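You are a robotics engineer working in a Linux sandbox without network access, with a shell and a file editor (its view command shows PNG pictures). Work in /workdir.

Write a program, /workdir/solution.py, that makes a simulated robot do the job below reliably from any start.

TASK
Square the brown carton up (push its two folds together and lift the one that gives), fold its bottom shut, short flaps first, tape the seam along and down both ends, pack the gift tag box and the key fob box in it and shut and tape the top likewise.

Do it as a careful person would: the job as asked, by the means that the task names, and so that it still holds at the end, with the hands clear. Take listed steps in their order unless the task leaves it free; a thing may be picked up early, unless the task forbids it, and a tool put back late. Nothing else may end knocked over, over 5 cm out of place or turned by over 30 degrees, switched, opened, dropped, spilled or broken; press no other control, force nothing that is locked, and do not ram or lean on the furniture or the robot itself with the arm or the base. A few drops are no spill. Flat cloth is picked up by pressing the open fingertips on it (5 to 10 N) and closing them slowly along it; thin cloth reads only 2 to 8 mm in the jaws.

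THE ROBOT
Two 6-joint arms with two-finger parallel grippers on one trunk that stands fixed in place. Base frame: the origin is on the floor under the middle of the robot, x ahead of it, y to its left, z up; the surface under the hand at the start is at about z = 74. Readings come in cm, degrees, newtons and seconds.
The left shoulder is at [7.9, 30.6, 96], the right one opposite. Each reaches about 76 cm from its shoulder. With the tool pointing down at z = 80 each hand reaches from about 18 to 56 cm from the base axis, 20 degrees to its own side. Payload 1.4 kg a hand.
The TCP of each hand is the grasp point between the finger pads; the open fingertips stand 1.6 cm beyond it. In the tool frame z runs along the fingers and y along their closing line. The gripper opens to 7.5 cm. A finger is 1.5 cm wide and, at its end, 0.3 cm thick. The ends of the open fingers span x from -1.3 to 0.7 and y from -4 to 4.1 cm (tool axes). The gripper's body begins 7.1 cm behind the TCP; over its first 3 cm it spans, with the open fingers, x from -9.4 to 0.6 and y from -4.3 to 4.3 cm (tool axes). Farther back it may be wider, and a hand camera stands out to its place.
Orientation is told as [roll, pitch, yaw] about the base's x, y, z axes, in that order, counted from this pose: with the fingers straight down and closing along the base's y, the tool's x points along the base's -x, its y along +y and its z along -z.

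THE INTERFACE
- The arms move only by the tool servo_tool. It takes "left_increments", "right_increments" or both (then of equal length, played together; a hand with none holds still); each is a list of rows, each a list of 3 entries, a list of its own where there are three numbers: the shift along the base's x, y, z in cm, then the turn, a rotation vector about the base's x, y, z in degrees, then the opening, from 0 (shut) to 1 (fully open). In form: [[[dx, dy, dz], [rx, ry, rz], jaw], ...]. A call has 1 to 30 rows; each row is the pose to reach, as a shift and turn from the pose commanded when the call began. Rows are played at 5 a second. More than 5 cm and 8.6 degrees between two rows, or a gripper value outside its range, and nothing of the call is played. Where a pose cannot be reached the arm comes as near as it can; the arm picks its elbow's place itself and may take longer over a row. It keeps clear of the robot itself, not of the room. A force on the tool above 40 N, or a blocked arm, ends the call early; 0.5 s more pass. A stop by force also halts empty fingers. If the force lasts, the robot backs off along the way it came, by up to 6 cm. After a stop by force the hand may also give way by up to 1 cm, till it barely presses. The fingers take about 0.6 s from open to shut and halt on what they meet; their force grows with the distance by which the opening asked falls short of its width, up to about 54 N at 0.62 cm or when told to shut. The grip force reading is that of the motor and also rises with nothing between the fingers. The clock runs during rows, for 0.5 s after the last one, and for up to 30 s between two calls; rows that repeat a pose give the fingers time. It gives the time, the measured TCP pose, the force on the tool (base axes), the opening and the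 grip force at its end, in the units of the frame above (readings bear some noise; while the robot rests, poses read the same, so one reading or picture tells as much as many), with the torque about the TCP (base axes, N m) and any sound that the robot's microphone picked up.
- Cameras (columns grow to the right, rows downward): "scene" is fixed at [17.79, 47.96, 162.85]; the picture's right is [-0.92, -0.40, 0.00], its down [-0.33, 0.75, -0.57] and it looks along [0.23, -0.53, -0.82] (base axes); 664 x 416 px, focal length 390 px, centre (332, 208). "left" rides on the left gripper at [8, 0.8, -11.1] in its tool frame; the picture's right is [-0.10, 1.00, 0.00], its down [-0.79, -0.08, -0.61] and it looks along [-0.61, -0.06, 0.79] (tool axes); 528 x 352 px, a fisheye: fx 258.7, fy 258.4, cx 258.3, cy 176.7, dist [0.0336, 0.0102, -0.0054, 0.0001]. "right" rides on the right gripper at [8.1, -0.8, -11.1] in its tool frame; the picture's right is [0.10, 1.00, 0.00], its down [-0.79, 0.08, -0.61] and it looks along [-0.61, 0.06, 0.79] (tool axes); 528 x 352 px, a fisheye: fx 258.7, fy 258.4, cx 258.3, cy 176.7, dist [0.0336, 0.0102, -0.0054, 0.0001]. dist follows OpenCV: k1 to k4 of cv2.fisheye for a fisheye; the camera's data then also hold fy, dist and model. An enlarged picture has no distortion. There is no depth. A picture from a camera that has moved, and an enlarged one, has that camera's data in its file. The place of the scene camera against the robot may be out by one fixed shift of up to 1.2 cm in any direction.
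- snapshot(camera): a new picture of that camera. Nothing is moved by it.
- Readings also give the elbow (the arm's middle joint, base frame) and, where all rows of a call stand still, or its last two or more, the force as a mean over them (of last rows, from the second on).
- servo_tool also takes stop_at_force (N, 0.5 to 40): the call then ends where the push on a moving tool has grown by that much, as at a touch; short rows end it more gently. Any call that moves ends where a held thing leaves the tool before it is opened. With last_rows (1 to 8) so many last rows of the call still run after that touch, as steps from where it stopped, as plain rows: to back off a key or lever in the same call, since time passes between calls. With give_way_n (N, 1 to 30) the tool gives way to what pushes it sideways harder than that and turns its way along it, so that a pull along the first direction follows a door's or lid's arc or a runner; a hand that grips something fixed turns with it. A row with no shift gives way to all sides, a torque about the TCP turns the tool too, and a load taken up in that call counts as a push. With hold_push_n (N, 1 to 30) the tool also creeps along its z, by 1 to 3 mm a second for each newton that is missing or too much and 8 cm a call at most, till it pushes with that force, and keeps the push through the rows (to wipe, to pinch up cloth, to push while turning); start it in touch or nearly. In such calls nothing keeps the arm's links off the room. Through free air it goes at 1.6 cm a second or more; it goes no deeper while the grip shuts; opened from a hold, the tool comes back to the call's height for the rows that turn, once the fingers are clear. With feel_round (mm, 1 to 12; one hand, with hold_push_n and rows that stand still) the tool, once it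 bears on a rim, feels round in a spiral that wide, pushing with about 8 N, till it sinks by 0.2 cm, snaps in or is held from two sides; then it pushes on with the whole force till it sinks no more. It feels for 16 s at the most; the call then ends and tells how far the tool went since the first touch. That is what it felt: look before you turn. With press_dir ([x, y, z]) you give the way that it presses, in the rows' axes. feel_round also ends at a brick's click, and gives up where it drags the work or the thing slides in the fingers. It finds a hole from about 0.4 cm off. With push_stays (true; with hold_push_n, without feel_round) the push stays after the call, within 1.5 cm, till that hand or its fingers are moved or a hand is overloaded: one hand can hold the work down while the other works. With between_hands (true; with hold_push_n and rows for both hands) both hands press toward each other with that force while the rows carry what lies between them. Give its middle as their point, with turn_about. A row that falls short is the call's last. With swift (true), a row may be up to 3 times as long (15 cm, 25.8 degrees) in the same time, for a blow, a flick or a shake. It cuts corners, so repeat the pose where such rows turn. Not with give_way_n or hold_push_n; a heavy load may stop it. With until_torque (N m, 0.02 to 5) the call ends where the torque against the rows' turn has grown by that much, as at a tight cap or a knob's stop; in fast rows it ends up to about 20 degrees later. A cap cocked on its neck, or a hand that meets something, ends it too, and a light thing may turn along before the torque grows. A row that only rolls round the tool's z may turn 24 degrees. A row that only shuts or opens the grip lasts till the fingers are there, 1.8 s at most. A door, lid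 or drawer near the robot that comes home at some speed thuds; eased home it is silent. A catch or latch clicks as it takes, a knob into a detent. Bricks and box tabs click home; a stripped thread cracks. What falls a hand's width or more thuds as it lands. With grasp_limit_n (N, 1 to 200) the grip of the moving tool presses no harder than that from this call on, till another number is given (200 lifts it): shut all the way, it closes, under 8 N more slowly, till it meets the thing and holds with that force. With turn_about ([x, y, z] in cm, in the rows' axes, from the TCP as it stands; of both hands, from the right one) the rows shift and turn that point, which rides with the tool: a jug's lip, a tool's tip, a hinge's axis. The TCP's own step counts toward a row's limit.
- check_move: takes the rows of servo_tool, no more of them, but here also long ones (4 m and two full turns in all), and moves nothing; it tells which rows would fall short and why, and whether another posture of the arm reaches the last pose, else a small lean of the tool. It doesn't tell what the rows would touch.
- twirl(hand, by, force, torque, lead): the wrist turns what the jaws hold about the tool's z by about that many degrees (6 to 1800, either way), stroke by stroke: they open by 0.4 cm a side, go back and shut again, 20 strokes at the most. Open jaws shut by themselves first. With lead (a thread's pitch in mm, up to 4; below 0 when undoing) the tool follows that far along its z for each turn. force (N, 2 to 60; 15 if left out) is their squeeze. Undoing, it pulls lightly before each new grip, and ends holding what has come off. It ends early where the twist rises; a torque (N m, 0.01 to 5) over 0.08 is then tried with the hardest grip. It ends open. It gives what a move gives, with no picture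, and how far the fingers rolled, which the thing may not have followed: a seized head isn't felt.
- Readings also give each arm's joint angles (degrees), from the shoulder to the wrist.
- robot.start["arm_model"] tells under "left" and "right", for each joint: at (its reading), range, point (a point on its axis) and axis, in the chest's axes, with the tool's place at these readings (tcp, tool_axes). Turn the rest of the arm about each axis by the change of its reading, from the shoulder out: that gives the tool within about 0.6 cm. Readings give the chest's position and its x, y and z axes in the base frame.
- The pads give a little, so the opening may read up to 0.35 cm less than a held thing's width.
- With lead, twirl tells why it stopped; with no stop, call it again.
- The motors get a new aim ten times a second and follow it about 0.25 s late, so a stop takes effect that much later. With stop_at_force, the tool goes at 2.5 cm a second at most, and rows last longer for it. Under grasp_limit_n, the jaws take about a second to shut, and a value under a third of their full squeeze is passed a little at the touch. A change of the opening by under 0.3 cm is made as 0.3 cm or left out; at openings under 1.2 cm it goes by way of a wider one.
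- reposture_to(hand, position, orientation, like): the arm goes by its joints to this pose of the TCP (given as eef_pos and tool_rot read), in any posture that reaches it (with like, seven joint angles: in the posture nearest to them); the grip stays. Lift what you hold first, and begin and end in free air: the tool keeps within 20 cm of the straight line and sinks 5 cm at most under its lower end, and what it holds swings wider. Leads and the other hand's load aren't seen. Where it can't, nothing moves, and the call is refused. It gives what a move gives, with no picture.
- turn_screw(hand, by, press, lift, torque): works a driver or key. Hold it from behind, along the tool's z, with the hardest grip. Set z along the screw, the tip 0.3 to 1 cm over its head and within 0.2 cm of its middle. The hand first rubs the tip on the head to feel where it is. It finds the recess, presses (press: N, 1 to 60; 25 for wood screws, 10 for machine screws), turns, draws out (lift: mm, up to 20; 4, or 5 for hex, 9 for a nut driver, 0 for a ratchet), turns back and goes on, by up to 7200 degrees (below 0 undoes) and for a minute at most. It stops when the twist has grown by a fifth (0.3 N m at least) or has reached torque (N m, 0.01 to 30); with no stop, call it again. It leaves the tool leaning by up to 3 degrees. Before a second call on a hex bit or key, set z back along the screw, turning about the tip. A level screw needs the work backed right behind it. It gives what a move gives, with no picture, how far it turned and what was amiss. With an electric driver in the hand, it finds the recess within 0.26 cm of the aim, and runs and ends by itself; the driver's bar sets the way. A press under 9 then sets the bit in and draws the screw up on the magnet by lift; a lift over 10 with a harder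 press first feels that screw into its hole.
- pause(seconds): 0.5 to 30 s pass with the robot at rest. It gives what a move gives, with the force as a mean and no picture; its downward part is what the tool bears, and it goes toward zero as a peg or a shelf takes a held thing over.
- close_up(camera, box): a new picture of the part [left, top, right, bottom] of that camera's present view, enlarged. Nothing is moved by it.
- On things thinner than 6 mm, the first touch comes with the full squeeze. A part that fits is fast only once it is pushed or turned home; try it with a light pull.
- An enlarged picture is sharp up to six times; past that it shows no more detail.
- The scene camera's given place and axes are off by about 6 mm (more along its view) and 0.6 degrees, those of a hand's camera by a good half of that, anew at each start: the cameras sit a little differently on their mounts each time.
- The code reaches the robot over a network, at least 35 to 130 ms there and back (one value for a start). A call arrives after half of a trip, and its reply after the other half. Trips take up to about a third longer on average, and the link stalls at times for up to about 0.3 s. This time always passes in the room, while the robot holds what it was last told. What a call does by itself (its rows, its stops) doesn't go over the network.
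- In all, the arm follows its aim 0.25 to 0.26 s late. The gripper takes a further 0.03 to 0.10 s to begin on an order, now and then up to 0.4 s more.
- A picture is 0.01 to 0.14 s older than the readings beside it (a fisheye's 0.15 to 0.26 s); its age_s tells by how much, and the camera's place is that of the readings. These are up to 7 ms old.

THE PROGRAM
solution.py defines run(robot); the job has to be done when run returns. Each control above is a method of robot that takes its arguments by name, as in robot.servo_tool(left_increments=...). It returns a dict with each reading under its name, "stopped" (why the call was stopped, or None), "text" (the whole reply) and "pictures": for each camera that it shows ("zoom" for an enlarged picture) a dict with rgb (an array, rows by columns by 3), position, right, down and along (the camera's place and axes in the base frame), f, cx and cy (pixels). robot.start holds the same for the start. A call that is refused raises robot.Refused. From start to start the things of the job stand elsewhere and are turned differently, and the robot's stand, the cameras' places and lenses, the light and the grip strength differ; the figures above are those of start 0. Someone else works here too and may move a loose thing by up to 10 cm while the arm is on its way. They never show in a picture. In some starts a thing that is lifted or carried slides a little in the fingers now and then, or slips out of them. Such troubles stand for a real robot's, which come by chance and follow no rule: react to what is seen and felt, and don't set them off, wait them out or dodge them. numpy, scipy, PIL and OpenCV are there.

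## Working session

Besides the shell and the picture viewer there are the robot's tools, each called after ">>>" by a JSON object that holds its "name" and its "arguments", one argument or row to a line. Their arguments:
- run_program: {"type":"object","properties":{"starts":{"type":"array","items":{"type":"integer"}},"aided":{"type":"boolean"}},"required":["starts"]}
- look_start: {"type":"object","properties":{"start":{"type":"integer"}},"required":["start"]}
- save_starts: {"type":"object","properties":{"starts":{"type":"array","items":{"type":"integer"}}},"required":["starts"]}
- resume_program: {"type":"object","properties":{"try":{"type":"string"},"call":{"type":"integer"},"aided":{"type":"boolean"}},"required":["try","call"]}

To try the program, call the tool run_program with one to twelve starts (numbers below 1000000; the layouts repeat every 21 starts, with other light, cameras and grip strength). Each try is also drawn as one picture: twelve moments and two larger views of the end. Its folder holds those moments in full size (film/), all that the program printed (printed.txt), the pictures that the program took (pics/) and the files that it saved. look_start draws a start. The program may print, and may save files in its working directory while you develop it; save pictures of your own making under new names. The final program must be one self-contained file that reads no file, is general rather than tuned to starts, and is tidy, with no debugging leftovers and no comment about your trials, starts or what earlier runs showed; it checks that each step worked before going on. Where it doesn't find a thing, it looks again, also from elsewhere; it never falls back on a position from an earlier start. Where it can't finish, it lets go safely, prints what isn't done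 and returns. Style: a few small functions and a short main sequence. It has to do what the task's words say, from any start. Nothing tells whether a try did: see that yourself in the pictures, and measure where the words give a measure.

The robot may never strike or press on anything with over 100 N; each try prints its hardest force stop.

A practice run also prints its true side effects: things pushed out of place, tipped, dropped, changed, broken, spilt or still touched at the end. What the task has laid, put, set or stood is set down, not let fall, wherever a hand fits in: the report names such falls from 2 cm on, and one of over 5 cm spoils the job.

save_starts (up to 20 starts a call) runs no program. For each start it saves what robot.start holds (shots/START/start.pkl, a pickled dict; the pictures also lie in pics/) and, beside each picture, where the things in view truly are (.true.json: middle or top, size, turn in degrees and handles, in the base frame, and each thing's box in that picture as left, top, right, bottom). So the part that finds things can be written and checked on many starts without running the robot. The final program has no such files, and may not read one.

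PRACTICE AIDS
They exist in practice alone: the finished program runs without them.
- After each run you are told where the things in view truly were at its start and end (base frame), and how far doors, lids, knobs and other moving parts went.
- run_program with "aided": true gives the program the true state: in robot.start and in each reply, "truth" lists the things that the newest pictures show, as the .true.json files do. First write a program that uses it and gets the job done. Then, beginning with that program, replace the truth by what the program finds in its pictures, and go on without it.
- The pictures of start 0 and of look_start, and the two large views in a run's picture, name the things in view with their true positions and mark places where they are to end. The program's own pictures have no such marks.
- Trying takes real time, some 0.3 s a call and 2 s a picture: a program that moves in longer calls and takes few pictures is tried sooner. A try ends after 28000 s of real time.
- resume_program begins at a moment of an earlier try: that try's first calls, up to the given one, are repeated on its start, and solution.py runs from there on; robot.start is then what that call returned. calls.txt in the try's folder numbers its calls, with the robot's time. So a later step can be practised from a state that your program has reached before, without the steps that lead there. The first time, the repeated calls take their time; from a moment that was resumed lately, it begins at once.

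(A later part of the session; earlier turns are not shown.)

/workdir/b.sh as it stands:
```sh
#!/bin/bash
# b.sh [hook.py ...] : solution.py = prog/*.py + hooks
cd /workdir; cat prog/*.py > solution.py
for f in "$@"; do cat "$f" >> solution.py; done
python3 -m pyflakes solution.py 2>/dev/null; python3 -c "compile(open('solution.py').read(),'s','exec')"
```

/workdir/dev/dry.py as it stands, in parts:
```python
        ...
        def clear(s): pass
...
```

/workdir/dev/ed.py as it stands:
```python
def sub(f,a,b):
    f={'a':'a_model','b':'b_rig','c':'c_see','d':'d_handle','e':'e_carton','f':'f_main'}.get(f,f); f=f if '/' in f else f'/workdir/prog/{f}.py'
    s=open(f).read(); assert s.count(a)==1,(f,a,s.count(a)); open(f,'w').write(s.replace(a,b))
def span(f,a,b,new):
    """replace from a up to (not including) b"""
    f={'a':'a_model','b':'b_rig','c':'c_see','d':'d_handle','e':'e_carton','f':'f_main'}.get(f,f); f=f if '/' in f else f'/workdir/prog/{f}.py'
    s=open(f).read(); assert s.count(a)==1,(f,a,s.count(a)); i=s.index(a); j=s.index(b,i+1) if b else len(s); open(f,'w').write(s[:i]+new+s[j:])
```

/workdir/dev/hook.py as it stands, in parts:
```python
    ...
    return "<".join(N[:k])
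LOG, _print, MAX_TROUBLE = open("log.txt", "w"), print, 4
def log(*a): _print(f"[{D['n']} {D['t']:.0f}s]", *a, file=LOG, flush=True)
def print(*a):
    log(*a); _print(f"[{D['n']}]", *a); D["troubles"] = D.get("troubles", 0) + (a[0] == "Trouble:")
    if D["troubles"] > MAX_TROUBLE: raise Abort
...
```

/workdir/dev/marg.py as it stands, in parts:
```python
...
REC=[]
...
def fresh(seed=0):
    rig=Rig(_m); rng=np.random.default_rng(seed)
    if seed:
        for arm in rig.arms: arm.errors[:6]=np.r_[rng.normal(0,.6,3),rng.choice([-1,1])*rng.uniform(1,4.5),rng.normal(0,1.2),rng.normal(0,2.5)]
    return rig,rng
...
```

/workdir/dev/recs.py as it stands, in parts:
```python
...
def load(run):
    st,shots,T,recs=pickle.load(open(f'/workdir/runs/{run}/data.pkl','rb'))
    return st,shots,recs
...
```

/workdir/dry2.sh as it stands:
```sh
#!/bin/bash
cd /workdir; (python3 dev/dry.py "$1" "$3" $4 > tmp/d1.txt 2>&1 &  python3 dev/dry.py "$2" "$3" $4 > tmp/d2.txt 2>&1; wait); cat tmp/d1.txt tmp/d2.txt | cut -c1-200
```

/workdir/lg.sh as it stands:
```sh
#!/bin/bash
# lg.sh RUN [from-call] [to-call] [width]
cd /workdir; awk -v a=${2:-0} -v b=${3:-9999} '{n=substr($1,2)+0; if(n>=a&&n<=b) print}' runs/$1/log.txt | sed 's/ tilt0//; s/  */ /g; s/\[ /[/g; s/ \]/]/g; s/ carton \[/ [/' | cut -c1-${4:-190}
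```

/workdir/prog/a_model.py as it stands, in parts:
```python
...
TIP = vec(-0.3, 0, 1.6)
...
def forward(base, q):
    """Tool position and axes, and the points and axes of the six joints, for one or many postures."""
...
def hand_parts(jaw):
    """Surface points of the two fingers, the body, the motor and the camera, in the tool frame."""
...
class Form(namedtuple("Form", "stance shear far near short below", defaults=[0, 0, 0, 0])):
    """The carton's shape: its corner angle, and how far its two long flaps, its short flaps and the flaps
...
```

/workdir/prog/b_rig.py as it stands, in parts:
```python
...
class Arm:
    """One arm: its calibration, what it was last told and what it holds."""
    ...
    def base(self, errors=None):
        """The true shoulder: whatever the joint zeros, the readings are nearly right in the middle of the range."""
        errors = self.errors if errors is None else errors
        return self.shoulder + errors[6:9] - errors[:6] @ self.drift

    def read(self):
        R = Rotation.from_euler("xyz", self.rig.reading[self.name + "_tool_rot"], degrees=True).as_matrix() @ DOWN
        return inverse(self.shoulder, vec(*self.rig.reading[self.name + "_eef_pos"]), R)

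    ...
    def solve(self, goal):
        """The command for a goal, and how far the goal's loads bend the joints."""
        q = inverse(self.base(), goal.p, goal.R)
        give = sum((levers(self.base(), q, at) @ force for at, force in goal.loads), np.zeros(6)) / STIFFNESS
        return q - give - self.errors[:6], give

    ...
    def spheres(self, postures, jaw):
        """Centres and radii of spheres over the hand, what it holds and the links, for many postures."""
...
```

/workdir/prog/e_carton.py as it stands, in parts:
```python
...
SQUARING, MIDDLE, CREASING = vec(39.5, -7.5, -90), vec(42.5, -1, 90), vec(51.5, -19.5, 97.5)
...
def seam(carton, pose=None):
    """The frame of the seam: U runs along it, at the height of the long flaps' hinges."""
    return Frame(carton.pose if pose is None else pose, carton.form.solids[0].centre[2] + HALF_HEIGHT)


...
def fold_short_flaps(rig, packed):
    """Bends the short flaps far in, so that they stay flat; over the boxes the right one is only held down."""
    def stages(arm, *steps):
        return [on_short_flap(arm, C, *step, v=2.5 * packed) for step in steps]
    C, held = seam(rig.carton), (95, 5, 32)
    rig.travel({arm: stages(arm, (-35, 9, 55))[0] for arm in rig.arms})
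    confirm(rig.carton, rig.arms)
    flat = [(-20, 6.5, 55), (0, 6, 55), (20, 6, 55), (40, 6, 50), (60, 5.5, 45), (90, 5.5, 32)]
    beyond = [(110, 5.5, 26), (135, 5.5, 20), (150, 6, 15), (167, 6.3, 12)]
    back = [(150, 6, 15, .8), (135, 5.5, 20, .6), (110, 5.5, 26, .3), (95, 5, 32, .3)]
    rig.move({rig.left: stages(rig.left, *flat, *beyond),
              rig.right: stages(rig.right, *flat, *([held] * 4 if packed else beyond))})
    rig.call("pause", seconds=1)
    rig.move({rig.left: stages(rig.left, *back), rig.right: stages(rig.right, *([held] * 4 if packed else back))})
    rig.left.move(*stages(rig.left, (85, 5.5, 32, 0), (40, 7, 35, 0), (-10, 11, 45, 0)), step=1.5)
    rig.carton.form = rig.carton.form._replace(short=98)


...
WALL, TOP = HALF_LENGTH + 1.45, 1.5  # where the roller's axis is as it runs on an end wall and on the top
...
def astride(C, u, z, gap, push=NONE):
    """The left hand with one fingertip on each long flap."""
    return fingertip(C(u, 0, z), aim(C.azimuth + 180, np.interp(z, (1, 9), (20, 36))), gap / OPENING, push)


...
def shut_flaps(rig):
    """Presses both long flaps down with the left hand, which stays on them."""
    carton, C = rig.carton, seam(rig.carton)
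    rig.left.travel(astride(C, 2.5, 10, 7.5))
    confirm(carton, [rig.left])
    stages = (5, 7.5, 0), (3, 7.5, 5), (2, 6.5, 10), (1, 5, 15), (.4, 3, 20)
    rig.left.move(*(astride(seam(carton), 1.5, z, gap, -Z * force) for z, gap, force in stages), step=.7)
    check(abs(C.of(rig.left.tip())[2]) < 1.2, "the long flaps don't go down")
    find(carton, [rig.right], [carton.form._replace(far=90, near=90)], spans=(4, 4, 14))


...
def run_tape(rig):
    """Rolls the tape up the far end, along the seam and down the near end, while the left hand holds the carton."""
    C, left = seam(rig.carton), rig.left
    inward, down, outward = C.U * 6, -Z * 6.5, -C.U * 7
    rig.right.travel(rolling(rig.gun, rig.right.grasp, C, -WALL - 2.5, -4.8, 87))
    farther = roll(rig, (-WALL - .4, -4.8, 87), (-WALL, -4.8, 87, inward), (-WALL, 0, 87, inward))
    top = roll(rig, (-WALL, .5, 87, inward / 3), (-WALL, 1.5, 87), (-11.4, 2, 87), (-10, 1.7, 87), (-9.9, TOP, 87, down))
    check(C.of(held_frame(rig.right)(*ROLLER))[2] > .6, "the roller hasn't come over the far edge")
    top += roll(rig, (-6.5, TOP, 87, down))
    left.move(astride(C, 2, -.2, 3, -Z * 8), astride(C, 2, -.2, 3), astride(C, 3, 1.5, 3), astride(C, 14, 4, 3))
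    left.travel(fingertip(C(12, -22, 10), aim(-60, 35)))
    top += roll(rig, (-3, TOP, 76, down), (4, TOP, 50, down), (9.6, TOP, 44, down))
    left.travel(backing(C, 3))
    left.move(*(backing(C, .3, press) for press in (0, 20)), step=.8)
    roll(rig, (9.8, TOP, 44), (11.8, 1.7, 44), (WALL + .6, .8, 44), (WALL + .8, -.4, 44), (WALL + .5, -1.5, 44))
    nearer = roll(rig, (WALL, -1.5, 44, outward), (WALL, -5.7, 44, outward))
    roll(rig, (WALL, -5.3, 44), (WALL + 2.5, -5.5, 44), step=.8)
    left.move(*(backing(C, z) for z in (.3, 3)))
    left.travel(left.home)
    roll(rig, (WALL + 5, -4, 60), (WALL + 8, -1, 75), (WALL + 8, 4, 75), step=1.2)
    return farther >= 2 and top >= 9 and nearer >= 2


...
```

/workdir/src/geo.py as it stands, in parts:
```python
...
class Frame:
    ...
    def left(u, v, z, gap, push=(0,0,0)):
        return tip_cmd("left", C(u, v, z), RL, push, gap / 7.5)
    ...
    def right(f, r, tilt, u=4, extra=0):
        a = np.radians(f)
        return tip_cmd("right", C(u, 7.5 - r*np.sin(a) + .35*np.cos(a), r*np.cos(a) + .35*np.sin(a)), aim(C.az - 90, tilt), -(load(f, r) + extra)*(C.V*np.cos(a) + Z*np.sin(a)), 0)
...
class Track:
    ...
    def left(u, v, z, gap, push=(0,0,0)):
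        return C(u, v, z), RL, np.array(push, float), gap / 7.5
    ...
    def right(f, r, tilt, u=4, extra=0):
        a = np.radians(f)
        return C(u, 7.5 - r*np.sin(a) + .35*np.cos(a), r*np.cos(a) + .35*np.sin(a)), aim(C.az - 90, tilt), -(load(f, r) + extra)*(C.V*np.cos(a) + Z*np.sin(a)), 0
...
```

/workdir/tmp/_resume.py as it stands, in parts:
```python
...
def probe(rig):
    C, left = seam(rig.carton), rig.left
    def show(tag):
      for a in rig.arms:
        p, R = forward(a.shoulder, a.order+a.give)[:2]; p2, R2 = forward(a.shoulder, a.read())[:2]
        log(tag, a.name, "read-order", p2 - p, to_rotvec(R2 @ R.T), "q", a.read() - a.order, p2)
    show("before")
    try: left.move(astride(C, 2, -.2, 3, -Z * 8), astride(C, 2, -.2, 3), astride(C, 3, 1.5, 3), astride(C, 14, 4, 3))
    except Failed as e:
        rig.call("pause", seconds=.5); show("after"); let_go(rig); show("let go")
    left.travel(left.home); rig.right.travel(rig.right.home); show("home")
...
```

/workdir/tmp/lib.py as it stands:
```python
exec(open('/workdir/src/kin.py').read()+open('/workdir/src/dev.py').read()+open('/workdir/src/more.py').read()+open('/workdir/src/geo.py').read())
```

>>> {"name": "resume_program", "arguments": {
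  "try": "107_start62",
  "call": 326,
  "aided": true
}}

```text
start 62: the program ran to its end; ended at 617 s after 11 calls; force stops 0; side effects: none; picture: runs/110_start62/film.png
truly, at the start (base frame, cm): brown carton middle [47.4, -5.2, 74.2], turned -65.0 degrees; gift tag box middle [63.5, 12.3, 77.7], turned -172.0 degrees; brown carton inside top [43.4, -7.1, 81.8], turned -65.0 degrees; key fob box middle [55.4, 24.8, 77.0], turned 1.0 degrees; brown carton left bottom flap middle [38.3, -5.6, 74.8], turned to 0.0 degrees (shut 90.0, open 0.0); brown carton front bottom flap middle [39.4, -8.9, 74.2], turned to 0.0 degrees (shut 90.0, open 0.0); brown carton left wall middle [46.0, -2.0, 74.8], turned to 2.0 degrees (shut 90.0, open 0.0); brown carton back bottom flap middle [45.6, -22.6, 75.1], turned to 0.0 degrees (shut 90.0, open 0.0); brown carton back wall middle [53.7, -18.9, 75.1], turned to 178.0 degrees (shut 90.0, open 0.0); brown carton left top flap middle [53.7, 1.5, 74.8], turned to 0.0 degrees (shut 90.0, open 0.0); brown carton front top flap middle [55.5, -1.6, 74.2], turned to 0.0 degrees (shut 90.0, open 0.0); brown carton back top flap middle [61.7, -15.2, 75.1], turned to 0.0 degrees (shut 90.0, open 0.0)
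truly, at the end (base frame, cm): brown carton middle [42.2, -8.6, 86.6], turned -19.0 degrees; gift tag box middle [60.7, 11.8, 77.7], turned -105.0 degrees; brown carton inside top [44.7, -1.3, 91.1], turned -19.0 degrees; key fob box middle [60.1, 21.0, 77.0], turned -102.0 degrees; brown carton left bottom flap middle [38.0, 0.9, 91.0], turned to 95.2 degrees (shut 90.0, open 0.0); brown carton front bottom flap middle [43.5, -5.0, 91.7], turned to 90.3 degrees (shut 90.0, open 0.0); brown carton left wall middle [34.5, 2.3, 86.6], turned to 87.4 degrees (shut 90.0, open 0.0); brown carton back bottom flap middle [46.6, 2.1, 91.7], turned to 90.4 degrees (shut 90.0, open 0.0); brown carton back wall middle [47.9, 5.7, 86.6], turned to 92.6 degrees (shut 90.0, open 0.0); brown carton right bottom flap middle [52.1, -3.7, 91.0], turned to 95.5 degrees (shut 90.0, open 0.0); brown carton left top flap middle [34.6, 2.3, 78.2], turned to 1.2 degrees (shut 90.0, open 0.0); brown carton front top flap middle [42.2, -8.6, 77.8], turned to -0.0 degrees (shut 90.0, open 0.0); brown carton right wall middle [55.6, -5.1, 86.6], turned to 87.4 degrees (shut 90.0, open 0.0); brown carton back top flap middle [47.8, 5.6, 77.8], turned to 1.9 degrees (shut 90.0, open 0.0)
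truly, parts that move: brown carton left bottom flap turns from 90 (shut) to 0 (open) degrees: 0 at the start, 0 to 95.2 on the way, 95.2 at the end; brown carton front bottom flap turns from 90 (shut) to 0 (open) degrees: 0 at the start, 0 to 90.4 on the way, 90.3 at the end; brown carton left wall turns from 90 (shut) to 0 (open) degrees: 2 at the start, 2 to 87.4 on the way, 87.4 at the end; brown carton back bottom flap turns from 90 (shut) to 0 (open) degrees: 0 at the start, 0 to 90.5 on the way, 90.4 at the end; brown carton back wall turns from 90 (shut) to 0 (open) degrees: 178 at the start, 92.6 to 178 on the way, 92.6 at the end; brown carton left top flap turns from 90 (shut) to 0 (open) degrees: 0 at the start, 0 to 1.2 on the way, 1.2 at the end; brown carton front top flap turns from 90 (shut) to 0 (open) degrees: 0 at the start, 0 to 0 on the way, -0 at the end; brown carton back top flap turns from 90 (shut) to 0 (open) degrees: 0 at the start, 0 to 2.8 on the way, 1.9 at the end
[337] Done.
```

```bash
cd /workdir && cut -c1-260 runs/110_start62/log.txt; ./lg.sh 107_start62 378 520 200
```

```text
[326 0s] ===== probe
[326 0s] before left read-order [-0.5  0.2 -0.3] [ 0.7  1.4 -0.1] q [-0.1 -6.4 -4.6 -3.9 -0.5 -0.1] [43.  -0.  93.1]
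[326 0s] before right read-order [ 0.6 -0.3 -0.2] [-0.5 -1.  -0.9] q [-0.3 -0.1 -0.8 -1.3  0.2  0.2] [ 53.1  -3.9 114.5]
[327 595s] probe left hand out of reach, approached as far as the arm can: row 9 (row 9: the arm would meet the other arm; short by 1.1 cm and 2.0 degrees)
[328 596s] after left read-order [-0. -0. -0.] [0.  0.1 0. ] q [ 0.   0.1 -0.2  0.2  0.   0. ] [43.2 -0.1 93.2]
[328 596s] after right read-order [ 0. -0.  0.] [ 0.  -0.  -0.1] q [ 0.  -0.1  0.1 -0.1  0.1  0. ] [ 53.1  -3.9 114.5]
[330 603s] travel<let_go heard: snap
[335 611s] let go left read-order [-0.   0.1 -0.4] [-0.1  0.5 -0.2] q [ 0.2 -0.1  1.  -0.7  0.4  0.2] [41.5  0.6 97.4]
[335 611s] let go right read-order [-0.1  0.1 -0.4] [-0.1  0.4  0. ] q [ 0.2  0.4  0.4 -0.4  0.3  0.1] [ 46.3 -49.7  84.2]
[337 617s] home left read-order [ 0.1 -0.   0.1] [ 0. -0. -0.] q [-0.1  0.3 -0.4  0.1 -0.1 -0. ] [ 25.5  21.8 110.3]
[337 617s] home right read-order [ 0.1 -0.   0.1] [-0.3 -0.1 -0.3] q [ 0.2  0.2 -0.3 -0.1  0.5  0.2] [ 24.9 -21.9 111.5]
[337 617s] Done.
[378 702s] shut_flaps l miss[-0.6 0.3 -1.] [45.3 1.2 -21.3] z86.6 th87 FB90 RB96 BB90 BT5 LB95
[381 704s] find<shut_flaps #42 116/0.71 d0.4 st87,89,90,98 [45.6 1. 159.4] err [0.4 -0.2 0.7] z86.6 th87 FB90 RB96 BB90 BT5 LB95
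[384 709s] confirm<take #43 99/0.88 d0.2 gun [47.3 -46.6 -98.5] err [0.1 -0.5 0.5] 
[389 731s] run_tape<tape_shut heard: rip, rip
[389 731s] roller [-11.8 0.4 -0.8] push [5.6 -0. 0.7] axis [0.3 0.9] slope 89 slack 26 [45.3 1.2 -21.4] z86.6 th
[390 738s] run_tape<tape_shut heard: rip
[391 739s] roller [-9.9 0.2 1.1] push [0.1 -0.3 -6.1] axis [0.2 0.5] slope 87 slack 30 [45.3 1.2 -21.4] z86.6 th
[392 741s] run_tape<tape_shut heard: rip
[392 741s] roller [-7.4 0.1 1.2] push [0.5 -0.2 -6.1] axis [0.7 0.2] slope 86 slack 38 [45.3 1.2 -21.4] z86.6 th
[393 746s] run_tape l miss[0.6 0.6 -2.7] [44.8 1.5 -22.8] z86.6 th87 FB90 RB96 BB90 LB95
[395 755s] run_tape<tape_shut heard: rip, rip, rip
[396 761s] run_tape<tape_shut heard: rip, rip, rip, rip
[397 763s] run_tape<tape_shut heard: rip
[397 763s] roller [9.4 0.4 1.2] push [0. -0.2 -6.2] axis [0.4 0.7] slope 44 slack 40 [44.8 1.4 -22.6] z86.6 th
[399 769s] run_tape l miss[-0. 1. -0.9] [44.8 1.4 -22.7] z86.6 th87 FB90 RB96 BB90 LB95
[400 776s] roller [13.1 -0.1 -1.1] push [-1.2 -1.6 -1.5] axis [0.1 -0.4] slope 44 slack 37 [44.8 1.4 -22.7] z86.6 th
[401 780s] run_tape<tape_shut heard: rip, rip
[401 780s] roller [11.7 0. -4.8] push [-7.4 -1.3 -1.5] axis [1.2 -0.8] slope 43 slack 30 [45.2 0.8 -18.2] z86.6 th
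[402 782s] roller [14.8 0.1 -5.5] push [0.6 0.8 0.6] axis [-0.1 0.] slope 44 slack 31 [45.3 0.8 -18.1] z86.6 th
[403 786s] run_tape l miss[0.4 0.5 -2.1] [45.4 0.4 -18.4] z86.6 th87 FB90 RB96 BB90 LB95
[405 792s] run_tape<tape_shut heard: snap
[405 792s] roller [20.4 -0.1 4.1] push [0.1 -0.1 -0.2] axis [-0. -0.1] slope 75 slack 39 [45.4 0.5 -18.4] z86.6 th
[412 807s] find<tape_shut #44 88/0.93 d0.0 gun [47. -46. -101.6] err [-0.1 -0.5 0.4] 
[418 814s] find<tape_shut #45 279/0.74 d0.7 st88,87,89,97 [45.7 0.3 161.5] err [0.2 -0.1 -0.1] z86.6 th87 FB90 RB96 BB90 LB95
[418 814s] ===== packing the boxes
[424 822s] confirm<centre #46 204/0.65 d0.7 st90,87,89,97 [46.1 0.9 161.8] err [0.6 0.4 0.2] z86.6 th87 FB90 BB90 LB95
[425 830s] centre l miss[0.4 0.6 -2.8] r miss[0. 0.1 0.2] [45.3 -1.7 -1.7] z86.6 th87 FB90 BB90 LB95
[431 836s] find<turn_to #47 274/0.72 d0.5 st89,86,85,96 [45.3 -1.5 180.] err [-0. 0.1 1.7] z86.6 th87 FB90 RB96 BB90 LB95
[437 844s] confirm<tumble #48 238/0.74 d0.3 st91,86,85,96 [45.3 -1.8 181.8] err [-0. -0.2 3.5] z86.6 th87 FB90 BB90 LB95
[438 847s] tumble l miss[0.1 0.3 -1.8] r miss[0. 0.4 0.6] [45.5 -1.4 0.1] z86.6 th87 FB90 BB90 LB95
[439 853s] tumble l miss[0.6 0.5 -1.4] r miss[-0.4 0.4 0.4] [44.1 -2.2 1.3] z86.6 tilt16 th87 FB90 BB90 LB95
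[440 856s] tumble l miss[0.3 0.6 -2.6] r miss[-0.1 0.2 -0.1] [43.3 -1.9 -0.7] z85.3 tilt3 th87 FB90 BB90 LB95
[441 857s] tumble l miss[0.3 0.6 -2.6] r miss[-0.1 0. -0.1] [43.3 -1.9 -0.7] z85.3 tilt3 th87 FB90 BB90 LB95
[447 865s] find<turn_to #49 268/0.75 d0.7 on89,89,89,97 [43.3 -2. 179.5] err [0. -0.1 0.2] z85.3 tilt3 th87 FB90 RB95 BB90 LB95
[453 873s] confirm<tumble #50 158/0.61 d0.0 on90,89,89,97 [43.3 -2. 179.4] err [0. -0.1 0.] z85.4 tilt3 th87 FB90 BB90 LB95
[454 877s] tumble l miss[0.1 0.3 -1.8] r miss[0.1 0.4 0.6] [43.5 -1.9 0.2] z85.4 tilt3 th87 FB90 BB90 LB95
[455 883s] tumble l miss[0.4 0.5 -1.8] r miss[-0.5 0.4 -0.] [43.9 -2. 179.7] z79.7 tilt4 th87 FB90 BB90 LB95
[456 886s] tumble l miss[0.2 0.6 -2.7] r miss[-0.1 0.2 -0.1] [44.1 -1.8 179.7] z79.2 th87 FB90 BB90 LB95
[457 887s] tumble l miss[0.4 0.6 -2.6] r miss[-0. 0.1 -0.1] [44.1 -1.8 179.7] z79.2 th87 FB90 BB90 LB95
[463 894s] find<turn_to #51 278/0.81 d0.7 st93,-1,-1,-0 [43.9 -1.7 180.1] err [-0.2 0.2 0.4] z79.2 th87 FB90 BB90 LB95
[466 898s] find<pack #52 31/0.66 d0.6 tag [60.8 12.2 164.9] err [0.1 0.4 -0.1] z77.7
[471 907s] confirm<take #53 82/1.00 d0.1 tag [60.7 12.3 164.7] err [0. 0.5 -0.3] z77.7
[479 923s] relocate<pack #54 38/0.47 d0.8 tag [43.4 21.7 180.3] err [-0. 0.3 0.3] z77.7
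[483 928s] confirm<take_flap #55 98/0.99 d0.3 st93,2,1,4 [43.8 -1.4 179.] err [-0.3 0.5 -0.7] z79.2 th87 FB90 RB95 BB90 LB95
[486 937s] drag_by_flap l miss[0.6 0.5 -1.8] [43.4 -0.8 92.1] z79.5 tilt2 th87 FB90 RB94 BB90 LB94
[494 946s] find<place_carton #56 277/0.81 d1.1 st93,-0,-1,-3 [43.4 -0.4 92.7] err [0. 0.4 0.5] z79.2 th87 FB90 BB90 LB94
[497 950s] confirm<take #57 91/1.00 d0.1 tag [43.3 21.7 0.2] err [-0.1 0.3 0.2] z77.7
[500 960s] lower_in l miss[0.5 0.7 -2.2] [43.4 -0.8 92.1] z79.2 th87 FB90 BB90 LB94
[501 967s] lower_in l miss[0.3 0.9 -2.4] [43.4 -0.8 92.1] z79.2 th87 FB90 BB90 LB90
[501 967s] Trouble: the gift tag box doesn't go in
```

```bash
cd /workdir && python3 - <<'E'
exec(open('/workdir/dev/ed.py').read())
sub('e',"np.interp(z, (1, 9), (20, 36))","np.interp(z, (1, 9), (24, 36))")
sub('e',"astride(C, 2.5, 10, 7.5)","astride(C, 3.5, 10, 7.5)")
sub('e',"astride(seam(carton), 1.5, z,","astride(seam(carton), 3, z,")
sub('e',"(-6.5, TOP, 87, down)","(-7.5, TOP, 87, down)")
sub('e',"astride(C, 2, -.2, 3, -Z * 8), astride(C, 2, -.2, 3), astride(C, 3, 1.5, 3), astride(C, 14, 4, 3)","astride(C, 3.5, -.2, 3, -Z * 8), astride(C, 3.5, -.2, 3), astride(C, 4.5, 1.5, 3), astride(C, 14, 4, 3)")
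E
./lg.sh 103_start27 240 300 220; grep -l "leaves\|left the\|no longer" runs/*/log.txt; grep -h "STOP" runs/*/log.txt | sed 's/^\[[^]]*\] //' | cut -c1-150 | sort | uniq -c | sort -rn | head -20
```

```text
[241 428s] find<fold_flaps #21 300/0.91 d0.5 st88,58,44,98 [45. -1.8 161.5] err [-0. -0.1 0.2] z86.6 th87 FB43 RB96 BB46 LB96
[241 428s] ===== taping the bottom
[244 432s] confirm<shut_flaps #22 106/0.89 d0.2 st88,47,45,98 [45.1 -1.6 161.3] err [0.1 0. -0.1] z86.6 th87 FB43 RB96 BB46 LB96
[245 439s] shut_flaps l miss[-0.5 0.3 -0.4] [45. -1.6 -18.7] z86.6 th87 FB90 RB96 BB90 LB96
[248 440s] find<shut_flaps #23 124/0.87 d0.0 st88,90,91,99 [45.1 -1.6 161.1] err [0.1 0. -0.2] z86.6 th87 FB90 RB96 BB90 LB96
[251 445s] confirm<take #24 93/0.89 d0.3 gun [46.8 -46.6 -101.7] err [-0.1 -0.6 0.3] 
[255 458s] STOP travel<run_tape stopped in row 7 (right hand): the held thing left the tool; the commanded pose is now the measured one
[255 458s] travel<run_tape heard: thud
[255 458s] Trouble: stopped in row 7 (right hand): the held thing left the tool; the commanded pose is now the measured one
[260 465s] find<tape_shut #25 50/0.83 d12.6 gun [38.3 -37.4 -101.9] err [3.8 -0. -15.9] 
[266 472s] find<tape_shut #26 238/0.82 d1.9 st87,62,54,98 [46.4 -3. 161.6] err [0.1 -0.2 -0.2] z86.6 th87 FB53 RB96 BB53 LB95
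[269 476s] confirm<shut_flaps #27 65/0.98 d0.2 st87,55,54,99 [46.6 -2.8 161.9] err [0.3 -0. 0.1] z86.6 th87 FB53 RB96 BB53 LB95
[270 483s] shut_flaps l miss[0.7 -1. 1.4] [46.4 -2.5 -18.4] z86.6 th87 FB74 RB96 BB57 LB95
[270 483s] Trouble: the long flaps don't go down
[275 491s] find<tape_shut #28 82/0.89 d4.0 gun [34.3 -38. -85.6] err [-0.2 -0.6 0.4] 
[281 498s] find<tape_shut #29 232/0.85 d0.9 st87,62,54,98 [46.9 -1.9 161.2] err [0.2 -0.2 0.7] z86.6 th88 FB53 RB96 BB53 LB95
[284 503s] confirm<shut_flaps #30 60/0.98 d0.1 st87,55,54,99 [46.8 -2. 160.9] err [0.2 -0.3 0.4] z86.6 th88 FB53 RB96 BB53 LB95
[285 510s] shut_flaps l miss[0.6 -0.8 1.2] [46.7 -1.6 -19.4] z86.6 th87 FB76 RB96 BB54 LB95
[285 510s] Trouble: the long flaps don't go down
[290 518s] find<tape_shut #31 79/0.83 d0.1 gun [34.4 -38.1 -85.7] err [-0.1 -0.7 0.3] 
[296 524s] find<tape_shut #32 233/0.88 d1.1 st87,61,54,99 [47.3 -1. 161.1] err [0.2 -0.2 0.9] z86.6 th88 FB53 RB95 BB53 LB95
[296 524s] Trouble: it didn't work to tape the seam
runs/103_start27/log.txt
      1 STOP travel<run_tape stopped in row 7 (right hand): the held thing left the tool; the commanded pose is now the measured one
```

```bash
cd /workdir && for d in runs/*/; do n=$(wc -l < $d/calls.txt 2>/dev/null); t=$(tail -1 $d/calls.txt 2>/dev/null | cut -d' ' -f2); f=$(head -1 $d/log.txt 2>/dev/null | cut -c1-5); echo -n "$(basename $d):$t$f "; done; echo; grep -h MOVED runs/*/log.txt | grep -v drag_by_flap | cut -c1-170 | tail -30
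```

```text
002_start1: 003_start1:0.4 004_start1:12.0 005_start6:0.3 006_start16:22.3 007_start16:32.9 008_start13:84.1 008_start6:87.2 009_start6:12.2 010_start6:34.5 011_start6:58.9 012_start6:57.3 013_start6:78.1 014_start6:40.9 015_start6:37.3 016_start6:54.6 017_start6:60.2 018_start6:69.7 019_start6:66.1 020_start6:66.8 021_start6:72.5 022_start6:127.6 023_start6:133.0 024_start6:184.7 025_start6:1.0 026_start6:185.2 027_start6: 028_start6:17.2 029_start6:152.3 030_start6:155.1 031_start6:156.2 032_start6:154.4 033_start6:173.0 034_start6:96.0 035_start6:35.9 036_start6:71.4 037_start13: 038_start13:28.4 039_start13:59.7 040_start13:191.6 041_start13:68.5 042_start13:300.8 043_start13:95.7 044_start13:118.9 045_start13:188.1 046_start13:213.1 047_start34:96.3 047_start55:82.5 047_start76:92.8 048_start13:82.8 049_start13:98.3 050_start13:102.3 051_start13:171.2 052_start13:95.8 053_start13:103.5 054_start13:139.8 055_start13:229.7 056_start13:111.3 057_start13:112.5 058_start13:135.5 059_start13:240.5 060_start13:440.6 061_start13:138.7 062_start13:167.2 063_start13:299.0 064_start13:315.4 065_start13:240.9 066_start13:245.7 067_start13:247.8 068_start13:260.8 069_start13:227.9 070_start13:269.9 071_start13:227.9 072_start13:263.1 073_start13:279.4 074_start13:293.5 075_start13:312.3 076_start13:394.6 077_start13:344.2 078_start13:327.7 079_start13:366.7 080_start13:424.1 081_start13:515.3 082_start13:519.8 083_start13:533.5 084_start13:598.8 085_start10:70.7 085_start16:60.9 085_start20:71.2 085_start8:70.2 086_start12:137.6 086_start19:137.8 087_start19:51.8 088_start10:618.1 088_start13:555.3 089_start16:726.5[0 0s 089_start8:972.8[0 0s 090_start8:796.7[341  091_start8:710.3[341  092_start8:745.9[341  093_start16:1118.7[365  094_start20:66.8[0 0s 094_start6:502.3[0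 0s 095_start6:329.3[175  096_start6:322.1[175  097_start6:320.0[175  098_start6:320.0[175  099_start6:319.7[175  100_start16:673.0[291  101_start16:355.7[165  103_start27:562.0[0 0s 103_start41:450.6[0 0s 104_start27:475.3[254  105_start27:502.0[266  106_start27:628.4[254  107_start24:1053.3[0 0s 107_start62:966.8[0 0s 108_start62:607.7[326  109_start62:617.1[326  110_start62:617.4[326  bash: runs/002_start1//calls.txt: No such file or directory
bash: runs/027_start6//calls.txt: No such file or directory
bash: runs/037_start13//calls.txt: No such file or directory
```

```bash
cd /workdir && sed -i 's/MAX_TROUBLE = open("log.txt", "w"), print, 4/MAX_TROUBLE = open("log.txt", "w"), print, 7/' dev/hook.py && cat dev/dry.py | head -50; time ./dry2.sh "[0,1,2]" "[4,5,7]" "[1]"
```

```text
"""Kinematic dry run: python3 dev/dry.py START [seed] [-v]"""
exec(open('/workdir/dev/lib.py').read())
GUNS={0:(44,-58,5),2:(45,-50,10),4:(40,-55,-10),5:(45,-52,0),8:(47,-63,0),9:(38,-50,20),10:(43.5,-49.3,2),11:(50,-60,-20),12:(43,-52,0),17:(36,-46,-15),18:(48,-48,24),19:(43,-56,-5),20:(46,-50,0)}
def dry(start,seed=0,verbose=False,jitter=1.0,upto=None):
    G=globals(); m=Mock(G,start); T=m.T; rng=np.random.default_rng(seed*100+start)
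    if start==20: T={**T,**run_views('085_start20')[2]}
    if 'brown carton' not in T: T={**T,'brown carton':{'centre':[46,-22,74],'yaw':-86}}
    truth={'brown carton':true_flat(T),'gift tag box':true_box(T,'gift tag box'),'key fob box':true_box(T,'key fob box'),'tape gun':true_gun(T) if 'blue tape gun' in T else vec(*GUNS[start])}
    S={'rig':None,'min':{}}
    def rough(thing,form,views,spans): yield truth.pop(thing.name)
    def recog(thing,views,forms=(),spans=None):
        if thing.name in truth: thing.pose=truth.pop(thing.name)
        thing.pose=thing.pose+(rng.normal(0,1,3)*vec(.3,.3,1)*jitter if sys._getframe(1).f_code.co_name!='confirm' else 0); thing.form=thing.form if thing.form in forms or not forms else forms[0]; return True
    def calib(rig,count):
        for arm in rig.arms:
            arm.other.travel(arm.other.home); arm.other.look(); n=len(list(islice(survey(arm,rig.carton),count)))
            if n<count: print('few views',n)
            if seed and not arm.errors.any(): arm.errors[:6]=np.r_[rng.normal(0,.6,3),rng.choice([-1,1])*rng.uniform(1,4.5),rng.normal(0,1),rng.normal(0,2.5)]
        return 1
    def look(arm): arm.rig.call('pause',seconds=.5); m.pics+=1
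    def where():
        f=sys._getframe(); N=[]
        while f:
            if '/prog/' in f.f_code.co_filename and f.f_code.co_name not in ('call','play','move','both','roll','<genexpr>','run','grip','mv'): N.append(f'{f.f_code.co_name}:{f.f_lineno}')
            f=f.f_back
        return N
    def gap(arm):
        if arm.jaw>0: return arm.jaw*7.5
        f=sys._getframe(1)
        return f.f_locals['thing'].width if f.f_code.co_name=='take' else arm.held.width if arm.held else .26
    def tip(arm):
        p,R,_,_=forward(arm.base(),arm.order+arm.give+arm.errors[:6]); return p,R
    def watch(mm):
        rig=S['rig']; N=where(); key=N[0] if not N[0].startswith('travel') else 'travel<'+N[1].split(':')[0]; key=N[-1].split(':')[0][:9]+' '+key
        C={}; r=S['min'].setdefault(key,[99,99,99,99,''])
        for arm in rig.arms:
            q=inverse(arm.shoulder,*mm.cmd[arm.name]); h=arm.held; arm.held=None; b=arm.errors; arm.errors=b*0
            c,rad=arm.spheres(q[None],arm.jaw); arm.held=h; arm.errors=b; C[arm]=(c[0],rad)
            if margin(q)<r[0]: r[0]=margin(q); r[4]=arm.name[0]+str(np.minimum(q-LIMITS[:,0],LIMITS[:,1]-q).argmin()+1)
            r[2]=min(r[2],min((s.distance(c[0])-rad)[rad==0].min() for s in ROOM[1:3])); r[3]=min(r[3],length(c[0]-arm.shoulder)[rad==0].min())
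        (a,ra),(b,rb)=C.values(); r[1]=min(r[1],(cdist(a,b)-ra[:,None]-rb).min())
    m.watch=watch
    if not hasattr(Rig,'_mv'): Rig._mv=Rig.move
    def mv(rig,ways,*a,**k):
        N=where(); names=[n.split(':')[0] for n in N]; f=sys._getframe(); own=rig.carton
        while f:
            if f.f_code.co_name in('take','put_down','relocate','lower_in'): own=f.f_locals.get('thing') or f.f_locals.get('box'); break
            f=f.f_back
        for arm,goals in ways.items():
            Q=np.array([arm.order+arm.give+arm.errors[:6]]+[inverse(arm.base(),g.p,g.R) for g in goals]); Q=np.vstack([np.linspace(a,b,4) for a,b in zip(Q,Q[1:])])
0 1 times [42, 212, 280, 393, 504, 688, 777, 889, 920] calls 431 pics 113 cpu 31
    NEAR make_room take:65 r brown carton 1.2
    NEAR make_room carry:90 r brown carton 1.2
    NEAR make_room slide:24 carton tape gun 0.4
    NEAR shut_bott tumble:162 carton gift tag box 1.4
    NEAR pack_boxe carry:90 l key fob box 1.1
1 1 times [42, 189, 260, 372, 482, 666, 756, 869, 899] calls 420 pics 111 cpu 30
    NEAR pack_boxe centre:142 l key fob box 1.1
    NEAR pack_boxe take:65 l brown carton 1.1
2 1 times [45, 192, 246, 358, 467, 651, 740, 853, 884] calls 410 pics 106 cpu 28
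    NEAR make_room put_down:77 l key fob box 1.4
    NEAR pack_boxe carry:90 l key fob box 0.7
4 1 times [39, 180, 252, 363, 474, 654, 743, 856, 885] calls 417 pics 110 cpu 31
    find_thin travel<find_things             margin   1.3 r4 apart  25.7 stand  16.2 shoulder  18.2
    NEAR pack_boxe centre:142 l key fob box 1.1
    NEAR pack_boxe take:65 l brown carton 1.0
5 1 times [40, 186, 240, 353, 466, 651, 740, 854, 884] calls 410 pics 106 cpu 31
    find_thin travel<find_things             margin   0.3 r4 apart  16.7 stand  17.2 shoulder  17.8
    shut_bott fold_short_flaps:266           margin  33.8 l4 apart   0.4 stand  22.9 shoulder  33.7
    NEAR make_room carry:90 l brown carton 1.3
    NEAR make_room slide:24 carton tape gun 0.4
    NEAR pack_boxe centre:142 l key fob box 1.1
    NEAR pack_boxe take:65 l key fob box 1.1
    NEAR pack_boxe carry:90 l key fob box 1.0
7 1 times [42, 186, 256, 369, 479, 661, 750, 861, 890] calls 420 pics 111 cpu 31
    NEAR make_room put_down:77 l gift tag box 1.2
    NEAR pack_boxe centre:142 l key fob box 1.1
    NEAR pack_boxe take:65 l brown carton 1.2
    NEAR pack_boxe take:65 l key fob box 1.2
real	1m34.507s
user	2m54.978s
sys	0m4.365s
```

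```bash
cd /workdir && cat > tmp/t9.py <<'E'
exec(open('/workdir/dev/marg.py').read())
Arm.tip=lambda arm: (lambda p,R,*_: p+R@TIP)(*forward(arm.base(),arm.order+arm.give+arm.errors[:6]))
Arm.pose=lambda arm: forward(arm.base(),arm.order+arm.give+arm.errors[:6])[:2]
parts=hand_parts(0); names=sum([[n]*len(p) for n,p in zip(('f1','f2','body','motor','cam'),parts)],[])+['up']*3+['fore']*6+['wr']*2
for packed,form in ((False,Form('standing',88)),(True,Form('standing',92,0,0,0,90))):
  for seed in range(10):
    rig,rng=fresh(seed); REC.clear(); rig.carton.pose=MIDDLE+(rng.normal(0,1,3)*(.7,.7,2) if seed else 0); rig.carton.form=form
    fold_short_flaps(rig,packed); print(packed,seed,rig.left.errors[:6].round(1),rig.right.errors[:6].round(1),' '.join('%.0f'%r['apart'] for r in REC))
E
python3 tmp/t9.py; python3 - <<'E'
import pickle,glob,numpy as np
np.set_printoptions(precision=1,suppress=True)
for f in sorted(glob.glob('/workdir/runs/*/states.pkl')):
    S=pickle.load(open(f,'rb'))
    if min(S)<5:
        s=pickle.loads(S[max(S)]); print(f.split('/')[-2],s['arms'][0][0][:6],s['arms'][1][0][:6])
E
```

```text
False 0 [0. 0. 0. 0. 0. 0.] [0. 0. 0. 0. 0. 0.] 38 32 27 22 18 13 9 3 3 4 5 8 4 3 1 4 4 8 15
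False 1 [ 0.2  0.5  0.2  2.1  0.5 -1.3] [ 0.3  0.2  0.2  3.6  0.7 -1.8] 38 33 27 22 18 13 9 3 2 4 5 7 4 3 1 4 3 7 15
False 2 [ 0.1 -0.3 -0.2 -3.1  1.4 -0.8] [ 0.5  0.2 -0.3 -3.  -0.4 -0.8] 38 32 26 22 18 12 9 3 3 5 6 8 5 3 2 4 3 7 15
False 3 [ 1.2 -1.5  0.3  1.3 -0.3 -5. ] [-0.1 -0.5  2.   2.4 -0.4 -0.7] 38 32 26 22 17 12 9 3 2 4 4 7 3 2 1 3 3 7 14
False 4 [-0.4 -0.1  1.   3.1 -0.  -1.6] [ 0.1 -1.   0.1 -4.2  1.9  0.8] 41 32 26 22 17 13 10 4 3 5 5 8 5 4 2 5 4 8 15
False 5 [-0.5 -0.8 -0.1  1.2  0.1 -1.4] [-0.5  0.4  1.  -3.3 -1.5 -2.4] 38 32 27 22 17 12 9 3 2 4 5 8 4 3 1 4 4 7 15
False 6 [ 0.6  1.1 -1.5  4.5 -0.2  2.5] [ 0.8  0.4  0.9 -1.2  0.7  0.4] 38 33 27 22 18 13 10 4 3 5 5 8 4 3 2 4 4 8 15
False 7 [ 0.   0.2 -0.2  2.1 -1.2  0.2] [ 0.8 -0.3 -0.4 -2.1  0.4  0.3] 38 32 27 22 18 13 10 4 3 5 6 8 5 4 2 5 4 8 15
False 8 [-1.  -0.8 -0.8  4.  -0.2 -2.4] [ 0.5  0.6  0.8  1.8 -0.1  2.1] 39 33 27 22 17 13 9 3 2 4 5 7 4 3 1 4 3 7 15
False 9 [-0.5  0.1 -1.   3.5 -0.5  1.1] [ 0.2 -0.2 -0.5  2.7  1.7 -0.1] 38 33 27 22 18 14 10 4 3 5 5 8 4 3 2 4 4 8 15
True 0 [0. 0. 0. 0. 0. 0.] [0. 0. 0. 0. 0. 0.] 37 32 27 22 18 13 9 3 4 6 7 8 6 5 3 4 5 9 16
True 1 [ 0.2  0.5  0.2  2.1  0.5 -1.3] [ 0.3  0.2  0.2  3.6  0.7 -1.8] 36 33 27 22 17 13 9 3 4 6 7 8 6 5 3 4 4 8 15
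True 2 [ 0.1 -0.3 -0.2 -3.1  1.4 -0.8] [ 0.5  0.2 -0.3 -3.  -0.4 -0.8] 37 32 26 22 18 12 9 4 5 6 7 8 6 5 3 4 4 8 16
True 3 [ 1.2 -1.5  0.3  1.3 -0.3 -5. ] [-0.1 -0.5  2.   2.4 -0.4 -0.7] 36 32 26 22 17 12 9 3 4 6 6 8 6 5 3 4 3 8 15
True 4 [-0.4 -0.1  1.   3.1 -0.  -1.6] [ 0.1 -1.   0.1 -4.2  1.9  0.8] 35 32 26 22 17 13 10 4 4 6 6 8 6 5 3 5 5 8 16
True 5 [-0.5 -0.8 -0.1  1.2  0.1 -1.4] [-0.5  0.4  1.  -3.3 -1.5 -2.4] 38 32 27 22 17 12 9 3 4 6 6 8 6 5 3 4 5 8 15
True 6 [ 0.6  1.1 -1.5  4.5 -0.2  2.5] [ 0.8  0.4  0.9 -1.2  0.7  0.4] 36 33 27 22 18 14 10 4 4 6 7 8 6 5 3 5 5 8 16
True 7 [ 0.   0.2 -0.2  2.1 -1.2  0.2] [ 0.8 -0.3 -0.4 -2.1  0.4  0.3] 37 32 27 22 18 13 10 4 5 6 7 8 6 6 4 5 5 9 16
True 8 [-1.  -0.8 -0.8  4.  -0.2 -2.4] [ 0.5  0.6  0.8  1.8 -0.1  2.1] 37 33 27 22 17 13 9 3 4 6 6 8 6 5 3 4 4 8 15
True 9 [-0.5  0.1 -1.   3.5 -0.5  1.1] [ 0.2 -0.2 -0.5  2.7  1.7 -0.1] 38 33 27 22 18 14 10 4 5 6 7 8 6 6 4 5 5 9 16
088_start10 [ 0.3  0.4  0.5  3.6 -0.2  2.8] [-0.3  0.2  0.9  0.9 -0.   3.4]
088_start13 [0.9 0.5 0.6 1.3 2.8 2. ] [-0.4  0.6 -0.7  0.7 -0.8  2.2]
089_start16 [ 0.3  0.9  0.1 -1.  -0.4  0. ] [-0.3 -0.3  1.1  2.8  1.5  1.1]
089_start8 [-0.   0.6 -0.5  0.6 -1.2  1.3] [-0.6  0.3 -0.   3.  -1.5 -1.1]
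094_start20 [ 0.   0.8 -0.  -4.2  0.  -2. ] [-0.2  0.1  0.2  2.5 -0.2 -1.5]
094_start6 [-0.1  0.6  0.9  1.2 -2.  -0.4] [-0.2  0.4 -0.1 -2.2  0.5  2.3]
103_start27 [-0.3  0.8  0.1  2.1 -2.  -0.7] [ 0.3  0.1 -0.1 -2.2  0.4  2.7]
103_start41 [-0.2  0.2 -1.1 -2.7 -0.  -3.3] [-0.   0.4 -0.4  2.6 -0.1 -2.3]
107_start24 [-0.   0.7 -0.   1.  -0.5 -5.2] [ 0.2 -0.3  0.4  2.1  2.2  2.8]
107_start62 [-0.   0.5 -0.7 -3.2 -0.1 -2.9] [-0.4  0.3 -0.4  2.7 -0.1 -1.9]
```

```bash
cd /workdir && cat > tmp/t9.py <<'E'
exec(open('/workdir/dev/marg.py').read())
parts=hand_parts(0); names=np.array(sum([[n]*len(p) for n,p in zip(('f','f','body','motor','cam'),parts)],[])+['up']*3+['fore']*6+['wr']*2)
def note(rig,ways):
    for stage in zip(*ways.values()):
        for arm,g in zip(ways,stage): arm.order,arm.give=arm.solve(g)
        (a,ra),(b,rb)=[(lambda c,r:(c[0],r))(*arm.spheres(arm.order[None],0)) for arm in rig.arms]; d=cdist(a,b)-ra[:,None]-rb
        o=sorted((d[np.ix_(names==m,names==n)].min(),m,n) for m in set(names) for n in set(names))
        print(' '.join(f'{m}-{n} {x:.1f};' for x,m,n in o[:5]), [forward(a.shoulder,a.order)[0].round(1) for a in rig.arms])
rig,rng=fresh(0); rig.carton.pose=MIDDLE; rig.carton.form=Form('standing',88); fold_short_flaps(rig,False)
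E
python3 tmp/t9.py
```

```text
f-body 39.4; f-f 39.5; body-body 39.7; body-f 40.0; body-fore 43.5; [array([ 25.,  22., 111.]), array([ 42.2, -18.9,  99.2])]
f-f 32.4; body-f 34.0; f-body 34.0; body-body 34.8; f-motor 39.8; [array([42.2, 16.9, 99.2]), array([ 42.2, -18.9,  99.2])]
f-f 26.6; f-body 28.2; body-f 28.2; body-body 29.0; f-motor 34.0; [array([42.2, 14. , 98. ]), array([ 42.2, -16. ,  98. ])]
f-f 22.2; body-f 23.8; f-body 23.8; body-body 24.6; motor-f 29.6; [array([42.2, 11.8, 98. ]), array([ 42.2, -13.8,  98. ])]
f-f 17.5; f-body 19.4; body-f 19.4; body-body 20.2; motor-f 25.2; [array([42.1,  9.5, 97.8]), array([ 42.1, -11.5,  97.8])]
f-f 12.8; f-body 13.8; body-f 13.8; body-body 14.4; motor-f 19.4; [array([42. ,  7.6, 96.7]), array([42. , -9.6, 96.8])]
f-f 9.0; body-f 10.0; f-body 10.0; body-body 10.5; motor-f 15.4; [array([41.9,  6.7, 94.7]), array([41.9, -8.7, 94.8])]
f-f 3.2; body-body 4.3; body-f 4.3; f-body 4.3; motor-f 9.5; [array([41.7,  6.3, 91.5]), array([41.7, -8.3, 91.5])]
f-f 2.6; body-body 3.4; body-f 3.7; f-body 3.7; motor-body 8.4; [array([41.6,  7.2, 89.5]), array([41.6, -9.1, 89.6])]
f-f 4.4; body-body 4.9; body-f 5.1; f-body 5.2; motor-body 9.1; [array([41.6,  9.2, 87.7]), array([ 41.6, -11.1,  87.8])]
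f-f 5.2; body-body 5.5; body-f 5.7; f-body 5.8; motor-body 8.8; [array([41.7, 10.2, 86.8]), array([ 41.6, -12.2,  86.9])]
f-f 7.9; body-body 8.0; body-f 8.2; f-body 8.3; motor-body 10.9; [array([41.7, 12. , 86.3]), array([ 41.7, -13.9,  86.3])]
f-f 4.4; body-body 4.7; body-f 5.0; f-body 5.0; motor-body 8.2; [array([41.8,  9.7, 87. ]), array([ 41.8, -11.6,  87. ])]
f-f 3.1; body-body 3.7; body-f 4.0; f-body 4.0; motor-body 8.1; [array([41.9,  8.2, 88.2]), array([ 41.9, -10.2,  88.3])]
f-f 1.4; body-body 2.3; body-f 2.6; f-body 2.7; motor-body 7.5; [array([42.2,  6.1, 90.6]), array([42.2, -8.1, 90.6])]
f-f 3.8; body-f 4.9; f-body 4.9; body-body 5.0; motor-f 10.1; [array([42.2,  6.4, 92. ]), array([42.2, -8.4, 92. ])]
f-f 3.6; f-body 4.3; body-body 4.6; body-f 5.0; f-motor 9.0; [array([42.4,  5.6, 93.4]), array([42.2, -8.4, 92. ])]
f-body 7.8; f-f 7.8; body-body 8.6; body-f 9.6; f-motor 10.3; [array([42.4,  6.9, 98.1]), array([42.2, -8.4, 92. ])]
f-f 15.0; f-body 15.8; body-body 18.7; body-f 19.3; f-motor 19.9; [array([ 42.3,  13.6, 103. ]), array([42.2, -8.4, 92. ])]
```

```bash
cd /workdir && python3 - <<'E'
exec(open('/workdir/dev/ed.py').read())
sub('e',"(60, 5.5, 45), (90, 5.5, 32)]","(60, 5.5, 45), (90, 5.5, 36)]")
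sub('e',"beyond = [(110, 5.5, 26), (135, 5.5, 20),","beyond = [(110, 5.5, 30), (135, 5.5, 22),")
sub('e',"(135, 5.5, 20, .6), (110, 5.5, 26, .3), (95, 5, 32, .3)]","(135, 5.5, 22, .6), (110, 5.5, 30, .3), (95, 5, 36, .3)]")
sub('e',"(85, 5.5, 32, 0), (40, 7, 35, 0)","(85, 5.5, 36, 0), (40, 7, 38, 0)")
E
python3 tmp/t9.py | cut -c1-60; ./b.sh dev/hook.py
```

```text
f-body 39.4; f-f 39.5; body-body 39.7; body-f 40.0; body-for
f-f 32.4; body-f 34.0; f-body 34.0; body-body 34.8; f-motor 
f-f 26.6; f-body 28.2; body-f 28.2; body-body 29.0; f-motor 
f-f 22.2; body-f 23.8; f-body 23.8; body-body 24.6; motor-f 
f-f 17.5; f-body 19.4; body-f 19.4; body-body 20.2; motor-f 
f-f 12.8; f-body 13.8; body-f 13.8; body-body 14.4; motor-f 
f-f 9.0; body-f 10.0; f-body 10.0; body-body 10.5; motor-f 1
f-f 4.7; body-f 5.7; f-body 5.7; body-body 5.8; motor-f 10.9
f-f 4.0; body-body 4.9; body-f 4.9; f-body 5.0; motor-f 10.0
f-f 5.0; body-body 5.6; body-f 5.7; f-body 5.8; motor-body 1
f-f 5.2; body-body 5.5; body-f 5.7; f-body 5.8; motor-body 8
f-f 7.9; body-body 8.0; body-f 8.2; f-body 8.3; motor-body 1
f-f 4.4; body-body 4.7; body-f 5.0; f-body 5.0; motor-body 8
f-f 3.7; body-body 4.4; body-f 4.6; f-body 4.6; motor-body 9
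f-f 2.8; body-body 3.9; body-f 3.9; f-body 4.0; motor-f 9.1;
f-f 5.3; body-f 6.3; f-body 6.3; body-body 6.5; motor-f 11.6
f-f 5.0; f-body 5.7; body-body 6.2; body-f 6.2; f-motor 10.6
f-f 8.8; f-body 8.8; body-body 9.9; body-f 10.3; f-motor 11.
f-f 15.7; f-body 16.7; body-body 19.3; body-f 19.7; f-motor 
```

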